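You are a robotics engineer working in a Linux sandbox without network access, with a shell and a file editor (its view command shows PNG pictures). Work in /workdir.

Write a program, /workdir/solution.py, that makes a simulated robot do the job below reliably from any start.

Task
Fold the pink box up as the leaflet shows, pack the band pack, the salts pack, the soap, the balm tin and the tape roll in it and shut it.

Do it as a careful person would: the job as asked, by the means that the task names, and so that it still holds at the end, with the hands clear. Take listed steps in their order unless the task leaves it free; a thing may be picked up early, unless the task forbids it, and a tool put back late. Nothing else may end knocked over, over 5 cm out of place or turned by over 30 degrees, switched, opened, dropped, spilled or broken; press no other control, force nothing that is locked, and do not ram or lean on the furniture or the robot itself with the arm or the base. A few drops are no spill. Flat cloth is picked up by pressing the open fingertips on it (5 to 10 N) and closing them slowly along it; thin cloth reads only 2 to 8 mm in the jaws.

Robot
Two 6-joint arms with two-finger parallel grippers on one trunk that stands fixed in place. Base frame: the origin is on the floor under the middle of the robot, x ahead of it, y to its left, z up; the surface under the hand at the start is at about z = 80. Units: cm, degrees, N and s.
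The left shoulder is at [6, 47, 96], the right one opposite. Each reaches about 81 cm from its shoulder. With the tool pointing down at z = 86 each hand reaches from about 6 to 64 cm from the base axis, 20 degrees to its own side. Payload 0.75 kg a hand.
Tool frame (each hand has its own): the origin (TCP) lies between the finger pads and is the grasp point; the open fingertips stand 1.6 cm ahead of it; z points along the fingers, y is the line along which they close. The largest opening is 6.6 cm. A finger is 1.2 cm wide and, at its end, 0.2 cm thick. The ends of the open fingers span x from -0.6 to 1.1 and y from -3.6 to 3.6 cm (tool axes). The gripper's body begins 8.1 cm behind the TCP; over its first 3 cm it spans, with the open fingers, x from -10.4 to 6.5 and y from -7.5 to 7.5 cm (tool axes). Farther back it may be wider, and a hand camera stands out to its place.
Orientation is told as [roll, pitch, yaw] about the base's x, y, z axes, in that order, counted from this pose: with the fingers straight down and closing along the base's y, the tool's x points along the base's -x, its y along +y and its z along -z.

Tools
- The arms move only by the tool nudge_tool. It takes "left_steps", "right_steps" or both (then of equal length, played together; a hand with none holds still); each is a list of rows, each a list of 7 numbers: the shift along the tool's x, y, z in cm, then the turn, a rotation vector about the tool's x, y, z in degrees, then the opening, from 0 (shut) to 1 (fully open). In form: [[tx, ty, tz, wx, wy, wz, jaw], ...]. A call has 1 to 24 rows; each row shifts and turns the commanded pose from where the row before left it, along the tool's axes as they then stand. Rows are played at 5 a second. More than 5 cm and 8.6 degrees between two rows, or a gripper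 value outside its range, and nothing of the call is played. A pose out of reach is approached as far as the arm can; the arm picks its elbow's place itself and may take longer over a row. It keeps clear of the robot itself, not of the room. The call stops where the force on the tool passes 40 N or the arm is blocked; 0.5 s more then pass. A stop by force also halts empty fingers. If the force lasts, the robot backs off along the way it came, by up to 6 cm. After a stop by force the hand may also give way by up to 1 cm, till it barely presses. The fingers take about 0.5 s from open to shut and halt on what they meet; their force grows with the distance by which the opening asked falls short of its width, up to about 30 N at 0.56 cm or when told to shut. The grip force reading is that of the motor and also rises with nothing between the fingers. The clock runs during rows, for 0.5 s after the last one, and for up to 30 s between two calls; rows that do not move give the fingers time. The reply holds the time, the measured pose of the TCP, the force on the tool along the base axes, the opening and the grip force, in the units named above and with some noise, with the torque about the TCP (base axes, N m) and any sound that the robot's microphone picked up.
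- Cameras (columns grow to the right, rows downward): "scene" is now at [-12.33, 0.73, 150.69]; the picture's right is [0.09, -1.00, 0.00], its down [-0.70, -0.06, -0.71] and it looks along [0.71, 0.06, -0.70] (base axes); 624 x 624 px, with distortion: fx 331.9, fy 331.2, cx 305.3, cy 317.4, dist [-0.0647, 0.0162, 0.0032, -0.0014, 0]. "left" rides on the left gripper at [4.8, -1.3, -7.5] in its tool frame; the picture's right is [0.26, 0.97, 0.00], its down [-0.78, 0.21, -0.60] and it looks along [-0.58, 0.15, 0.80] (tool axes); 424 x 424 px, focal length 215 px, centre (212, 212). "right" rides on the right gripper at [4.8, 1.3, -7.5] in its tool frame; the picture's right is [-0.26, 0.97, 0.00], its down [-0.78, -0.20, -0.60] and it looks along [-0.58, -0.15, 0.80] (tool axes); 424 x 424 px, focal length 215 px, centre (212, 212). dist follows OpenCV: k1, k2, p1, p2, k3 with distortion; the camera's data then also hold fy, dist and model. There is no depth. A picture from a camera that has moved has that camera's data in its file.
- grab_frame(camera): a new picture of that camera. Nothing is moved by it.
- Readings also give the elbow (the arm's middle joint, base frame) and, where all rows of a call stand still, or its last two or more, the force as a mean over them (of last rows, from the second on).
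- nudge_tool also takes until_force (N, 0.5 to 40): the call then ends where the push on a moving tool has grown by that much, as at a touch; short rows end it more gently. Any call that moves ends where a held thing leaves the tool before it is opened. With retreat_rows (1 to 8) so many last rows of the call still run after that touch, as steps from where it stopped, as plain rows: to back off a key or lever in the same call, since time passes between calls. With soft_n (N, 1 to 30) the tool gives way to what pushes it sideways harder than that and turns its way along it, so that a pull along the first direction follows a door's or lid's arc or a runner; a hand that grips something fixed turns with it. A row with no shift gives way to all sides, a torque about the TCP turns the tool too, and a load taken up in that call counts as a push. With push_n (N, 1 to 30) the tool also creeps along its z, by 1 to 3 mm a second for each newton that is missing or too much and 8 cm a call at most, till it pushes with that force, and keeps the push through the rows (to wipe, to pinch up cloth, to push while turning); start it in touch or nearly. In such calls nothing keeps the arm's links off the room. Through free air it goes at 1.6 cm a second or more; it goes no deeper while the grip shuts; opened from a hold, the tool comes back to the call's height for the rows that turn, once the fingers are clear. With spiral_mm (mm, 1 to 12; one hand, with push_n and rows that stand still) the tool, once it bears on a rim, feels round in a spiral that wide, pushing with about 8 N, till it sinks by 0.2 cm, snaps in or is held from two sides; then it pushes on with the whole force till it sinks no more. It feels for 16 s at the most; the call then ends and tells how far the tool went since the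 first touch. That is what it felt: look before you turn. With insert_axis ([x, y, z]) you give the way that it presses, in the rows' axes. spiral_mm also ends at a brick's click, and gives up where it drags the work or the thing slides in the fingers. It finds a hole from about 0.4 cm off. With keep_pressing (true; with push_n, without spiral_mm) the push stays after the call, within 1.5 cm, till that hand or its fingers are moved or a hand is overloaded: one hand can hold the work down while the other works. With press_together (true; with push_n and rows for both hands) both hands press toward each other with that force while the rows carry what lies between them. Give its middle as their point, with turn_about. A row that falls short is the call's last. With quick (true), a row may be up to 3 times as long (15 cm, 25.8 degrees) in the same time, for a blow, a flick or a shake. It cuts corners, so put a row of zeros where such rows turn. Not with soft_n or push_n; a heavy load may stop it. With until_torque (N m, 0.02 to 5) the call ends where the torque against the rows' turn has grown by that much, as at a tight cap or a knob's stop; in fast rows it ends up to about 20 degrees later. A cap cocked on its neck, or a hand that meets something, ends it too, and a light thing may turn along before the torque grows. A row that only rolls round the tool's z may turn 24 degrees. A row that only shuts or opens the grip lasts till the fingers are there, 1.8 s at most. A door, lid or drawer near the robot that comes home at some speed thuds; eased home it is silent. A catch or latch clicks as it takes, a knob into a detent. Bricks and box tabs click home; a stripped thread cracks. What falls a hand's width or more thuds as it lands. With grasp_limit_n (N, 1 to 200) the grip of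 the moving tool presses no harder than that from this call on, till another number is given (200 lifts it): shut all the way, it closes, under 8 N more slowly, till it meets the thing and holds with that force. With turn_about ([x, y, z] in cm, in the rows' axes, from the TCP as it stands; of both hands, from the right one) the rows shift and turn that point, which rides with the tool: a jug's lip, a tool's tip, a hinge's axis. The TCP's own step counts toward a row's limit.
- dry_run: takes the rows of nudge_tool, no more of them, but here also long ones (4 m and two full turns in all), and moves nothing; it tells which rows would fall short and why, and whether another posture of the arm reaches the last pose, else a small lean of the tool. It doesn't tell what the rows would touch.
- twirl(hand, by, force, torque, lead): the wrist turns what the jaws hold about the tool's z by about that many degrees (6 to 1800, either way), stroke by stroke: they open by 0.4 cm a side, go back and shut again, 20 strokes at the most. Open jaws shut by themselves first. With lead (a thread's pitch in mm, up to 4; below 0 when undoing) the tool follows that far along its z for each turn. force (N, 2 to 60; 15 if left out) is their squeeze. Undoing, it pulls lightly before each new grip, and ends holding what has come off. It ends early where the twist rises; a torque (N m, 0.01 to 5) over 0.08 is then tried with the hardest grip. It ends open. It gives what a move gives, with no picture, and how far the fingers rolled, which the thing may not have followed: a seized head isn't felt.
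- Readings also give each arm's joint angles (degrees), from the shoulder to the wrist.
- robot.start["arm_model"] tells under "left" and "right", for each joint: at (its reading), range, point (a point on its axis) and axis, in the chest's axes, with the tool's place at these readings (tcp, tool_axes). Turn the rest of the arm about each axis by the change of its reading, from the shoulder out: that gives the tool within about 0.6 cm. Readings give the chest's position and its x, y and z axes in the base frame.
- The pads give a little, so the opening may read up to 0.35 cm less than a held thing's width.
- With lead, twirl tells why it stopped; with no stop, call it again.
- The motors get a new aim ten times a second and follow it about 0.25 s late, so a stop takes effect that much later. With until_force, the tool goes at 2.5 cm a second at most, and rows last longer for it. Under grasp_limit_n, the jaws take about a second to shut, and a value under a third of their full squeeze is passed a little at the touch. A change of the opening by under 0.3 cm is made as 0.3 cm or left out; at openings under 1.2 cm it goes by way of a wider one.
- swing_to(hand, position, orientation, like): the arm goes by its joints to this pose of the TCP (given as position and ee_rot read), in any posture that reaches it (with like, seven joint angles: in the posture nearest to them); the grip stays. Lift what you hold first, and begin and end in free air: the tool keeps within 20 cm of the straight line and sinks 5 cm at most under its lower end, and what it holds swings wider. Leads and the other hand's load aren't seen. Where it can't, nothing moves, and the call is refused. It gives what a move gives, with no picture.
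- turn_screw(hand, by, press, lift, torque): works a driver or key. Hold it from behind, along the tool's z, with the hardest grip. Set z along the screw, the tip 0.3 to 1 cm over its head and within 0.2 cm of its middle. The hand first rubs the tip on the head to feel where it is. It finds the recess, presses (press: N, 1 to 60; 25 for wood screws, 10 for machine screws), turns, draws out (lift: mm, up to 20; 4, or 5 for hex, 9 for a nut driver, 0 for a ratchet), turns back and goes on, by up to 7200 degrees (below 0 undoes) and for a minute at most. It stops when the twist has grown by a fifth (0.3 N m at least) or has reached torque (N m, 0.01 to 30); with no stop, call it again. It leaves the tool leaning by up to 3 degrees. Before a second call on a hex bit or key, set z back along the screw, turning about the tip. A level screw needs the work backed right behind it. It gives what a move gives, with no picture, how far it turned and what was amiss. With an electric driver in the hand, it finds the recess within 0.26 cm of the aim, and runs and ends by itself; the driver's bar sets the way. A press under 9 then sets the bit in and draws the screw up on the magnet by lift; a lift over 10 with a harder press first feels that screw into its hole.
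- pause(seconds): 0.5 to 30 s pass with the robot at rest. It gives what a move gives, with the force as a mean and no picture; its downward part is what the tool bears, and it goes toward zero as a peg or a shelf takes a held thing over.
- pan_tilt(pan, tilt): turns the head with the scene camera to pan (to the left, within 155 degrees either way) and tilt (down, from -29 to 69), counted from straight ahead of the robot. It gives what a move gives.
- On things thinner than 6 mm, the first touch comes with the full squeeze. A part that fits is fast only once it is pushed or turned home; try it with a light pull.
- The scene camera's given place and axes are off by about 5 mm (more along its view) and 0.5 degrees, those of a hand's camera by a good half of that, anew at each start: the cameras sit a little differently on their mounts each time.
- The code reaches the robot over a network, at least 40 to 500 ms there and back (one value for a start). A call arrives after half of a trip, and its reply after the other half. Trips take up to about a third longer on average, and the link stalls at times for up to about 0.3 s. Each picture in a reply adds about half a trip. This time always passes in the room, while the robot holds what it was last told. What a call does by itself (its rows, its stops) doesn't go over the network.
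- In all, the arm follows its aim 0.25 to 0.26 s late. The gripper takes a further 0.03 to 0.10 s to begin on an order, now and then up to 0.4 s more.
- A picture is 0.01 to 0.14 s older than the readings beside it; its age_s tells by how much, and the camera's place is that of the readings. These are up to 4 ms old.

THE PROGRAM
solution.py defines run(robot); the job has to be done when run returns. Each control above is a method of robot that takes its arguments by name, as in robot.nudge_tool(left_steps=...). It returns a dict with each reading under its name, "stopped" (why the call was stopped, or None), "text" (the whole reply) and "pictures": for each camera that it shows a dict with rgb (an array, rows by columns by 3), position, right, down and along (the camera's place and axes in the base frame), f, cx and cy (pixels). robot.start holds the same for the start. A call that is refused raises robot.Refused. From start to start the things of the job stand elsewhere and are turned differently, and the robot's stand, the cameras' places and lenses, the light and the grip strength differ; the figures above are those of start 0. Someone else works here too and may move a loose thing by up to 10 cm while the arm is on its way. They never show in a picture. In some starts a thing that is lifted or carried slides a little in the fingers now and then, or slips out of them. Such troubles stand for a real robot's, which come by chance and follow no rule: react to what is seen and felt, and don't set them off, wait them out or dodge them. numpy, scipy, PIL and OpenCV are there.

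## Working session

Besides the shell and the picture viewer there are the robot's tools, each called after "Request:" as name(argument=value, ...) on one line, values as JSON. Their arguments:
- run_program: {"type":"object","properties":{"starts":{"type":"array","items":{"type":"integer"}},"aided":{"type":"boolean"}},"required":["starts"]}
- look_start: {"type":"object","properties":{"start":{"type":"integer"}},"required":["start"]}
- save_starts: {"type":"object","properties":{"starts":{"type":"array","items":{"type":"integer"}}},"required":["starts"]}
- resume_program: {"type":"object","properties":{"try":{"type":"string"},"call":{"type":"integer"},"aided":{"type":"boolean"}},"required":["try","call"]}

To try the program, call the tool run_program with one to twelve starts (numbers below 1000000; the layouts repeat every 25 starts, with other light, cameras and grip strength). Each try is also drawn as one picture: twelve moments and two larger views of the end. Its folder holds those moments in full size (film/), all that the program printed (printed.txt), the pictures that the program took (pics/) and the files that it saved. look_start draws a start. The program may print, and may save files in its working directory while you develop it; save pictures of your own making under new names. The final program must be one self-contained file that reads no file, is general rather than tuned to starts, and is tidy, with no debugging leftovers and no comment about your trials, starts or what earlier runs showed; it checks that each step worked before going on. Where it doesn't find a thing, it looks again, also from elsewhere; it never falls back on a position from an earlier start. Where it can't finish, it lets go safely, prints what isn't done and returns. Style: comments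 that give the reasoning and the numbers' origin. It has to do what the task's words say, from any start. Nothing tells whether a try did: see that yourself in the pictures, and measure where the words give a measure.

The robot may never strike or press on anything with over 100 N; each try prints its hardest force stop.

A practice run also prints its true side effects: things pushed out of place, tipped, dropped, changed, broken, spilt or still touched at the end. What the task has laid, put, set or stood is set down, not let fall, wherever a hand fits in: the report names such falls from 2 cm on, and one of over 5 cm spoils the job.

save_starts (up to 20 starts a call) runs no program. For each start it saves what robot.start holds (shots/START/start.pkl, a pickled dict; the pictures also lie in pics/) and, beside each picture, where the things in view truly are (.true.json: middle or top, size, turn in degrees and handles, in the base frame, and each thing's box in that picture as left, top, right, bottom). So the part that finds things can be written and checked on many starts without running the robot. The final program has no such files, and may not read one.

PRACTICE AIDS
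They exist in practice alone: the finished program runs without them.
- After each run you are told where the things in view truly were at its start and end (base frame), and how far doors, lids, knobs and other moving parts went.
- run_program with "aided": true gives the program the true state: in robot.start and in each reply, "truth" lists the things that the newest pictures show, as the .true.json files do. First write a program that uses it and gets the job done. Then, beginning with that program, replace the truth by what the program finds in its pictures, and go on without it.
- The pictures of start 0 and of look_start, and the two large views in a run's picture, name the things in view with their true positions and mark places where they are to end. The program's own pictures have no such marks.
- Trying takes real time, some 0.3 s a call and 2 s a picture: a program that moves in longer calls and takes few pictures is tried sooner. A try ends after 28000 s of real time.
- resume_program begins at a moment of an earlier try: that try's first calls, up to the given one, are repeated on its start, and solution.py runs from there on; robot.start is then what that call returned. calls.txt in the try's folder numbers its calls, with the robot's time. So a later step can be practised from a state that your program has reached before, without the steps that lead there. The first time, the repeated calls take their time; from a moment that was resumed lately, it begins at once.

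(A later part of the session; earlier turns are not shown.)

View /workdir/m.png

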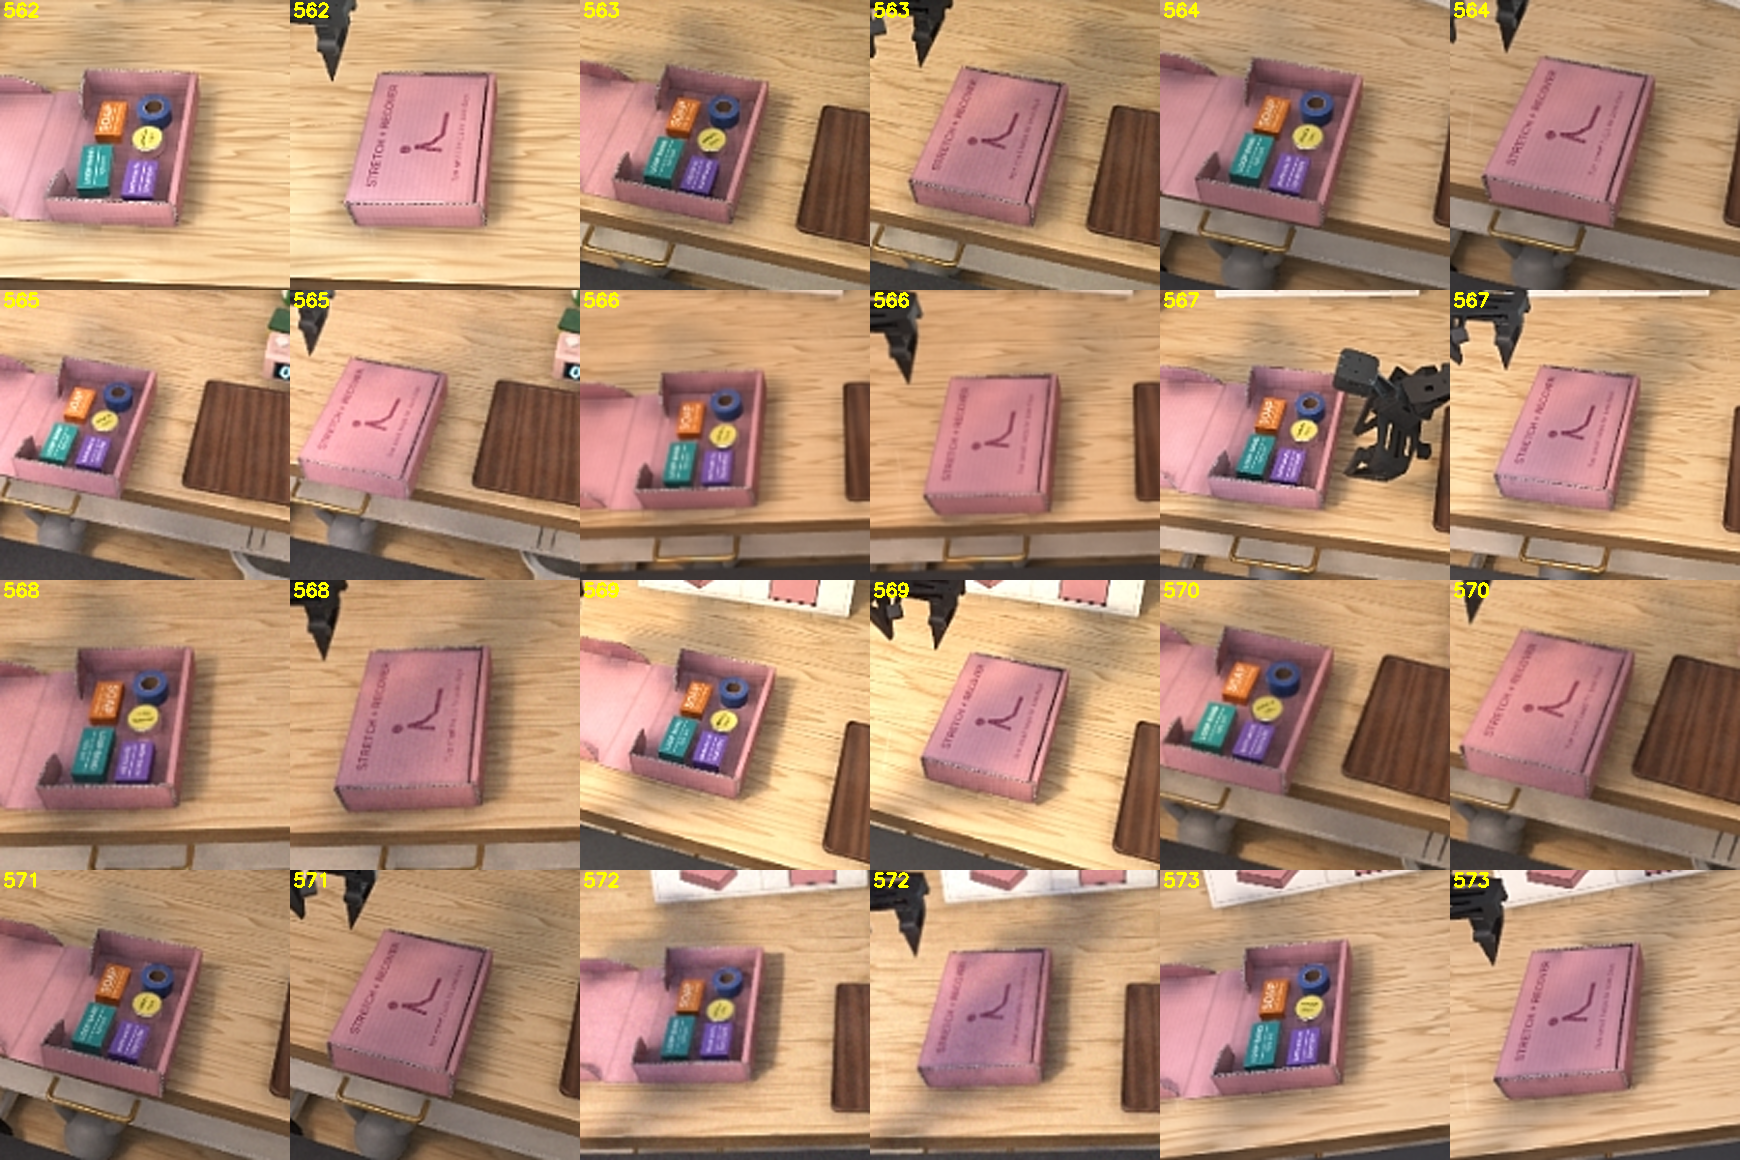

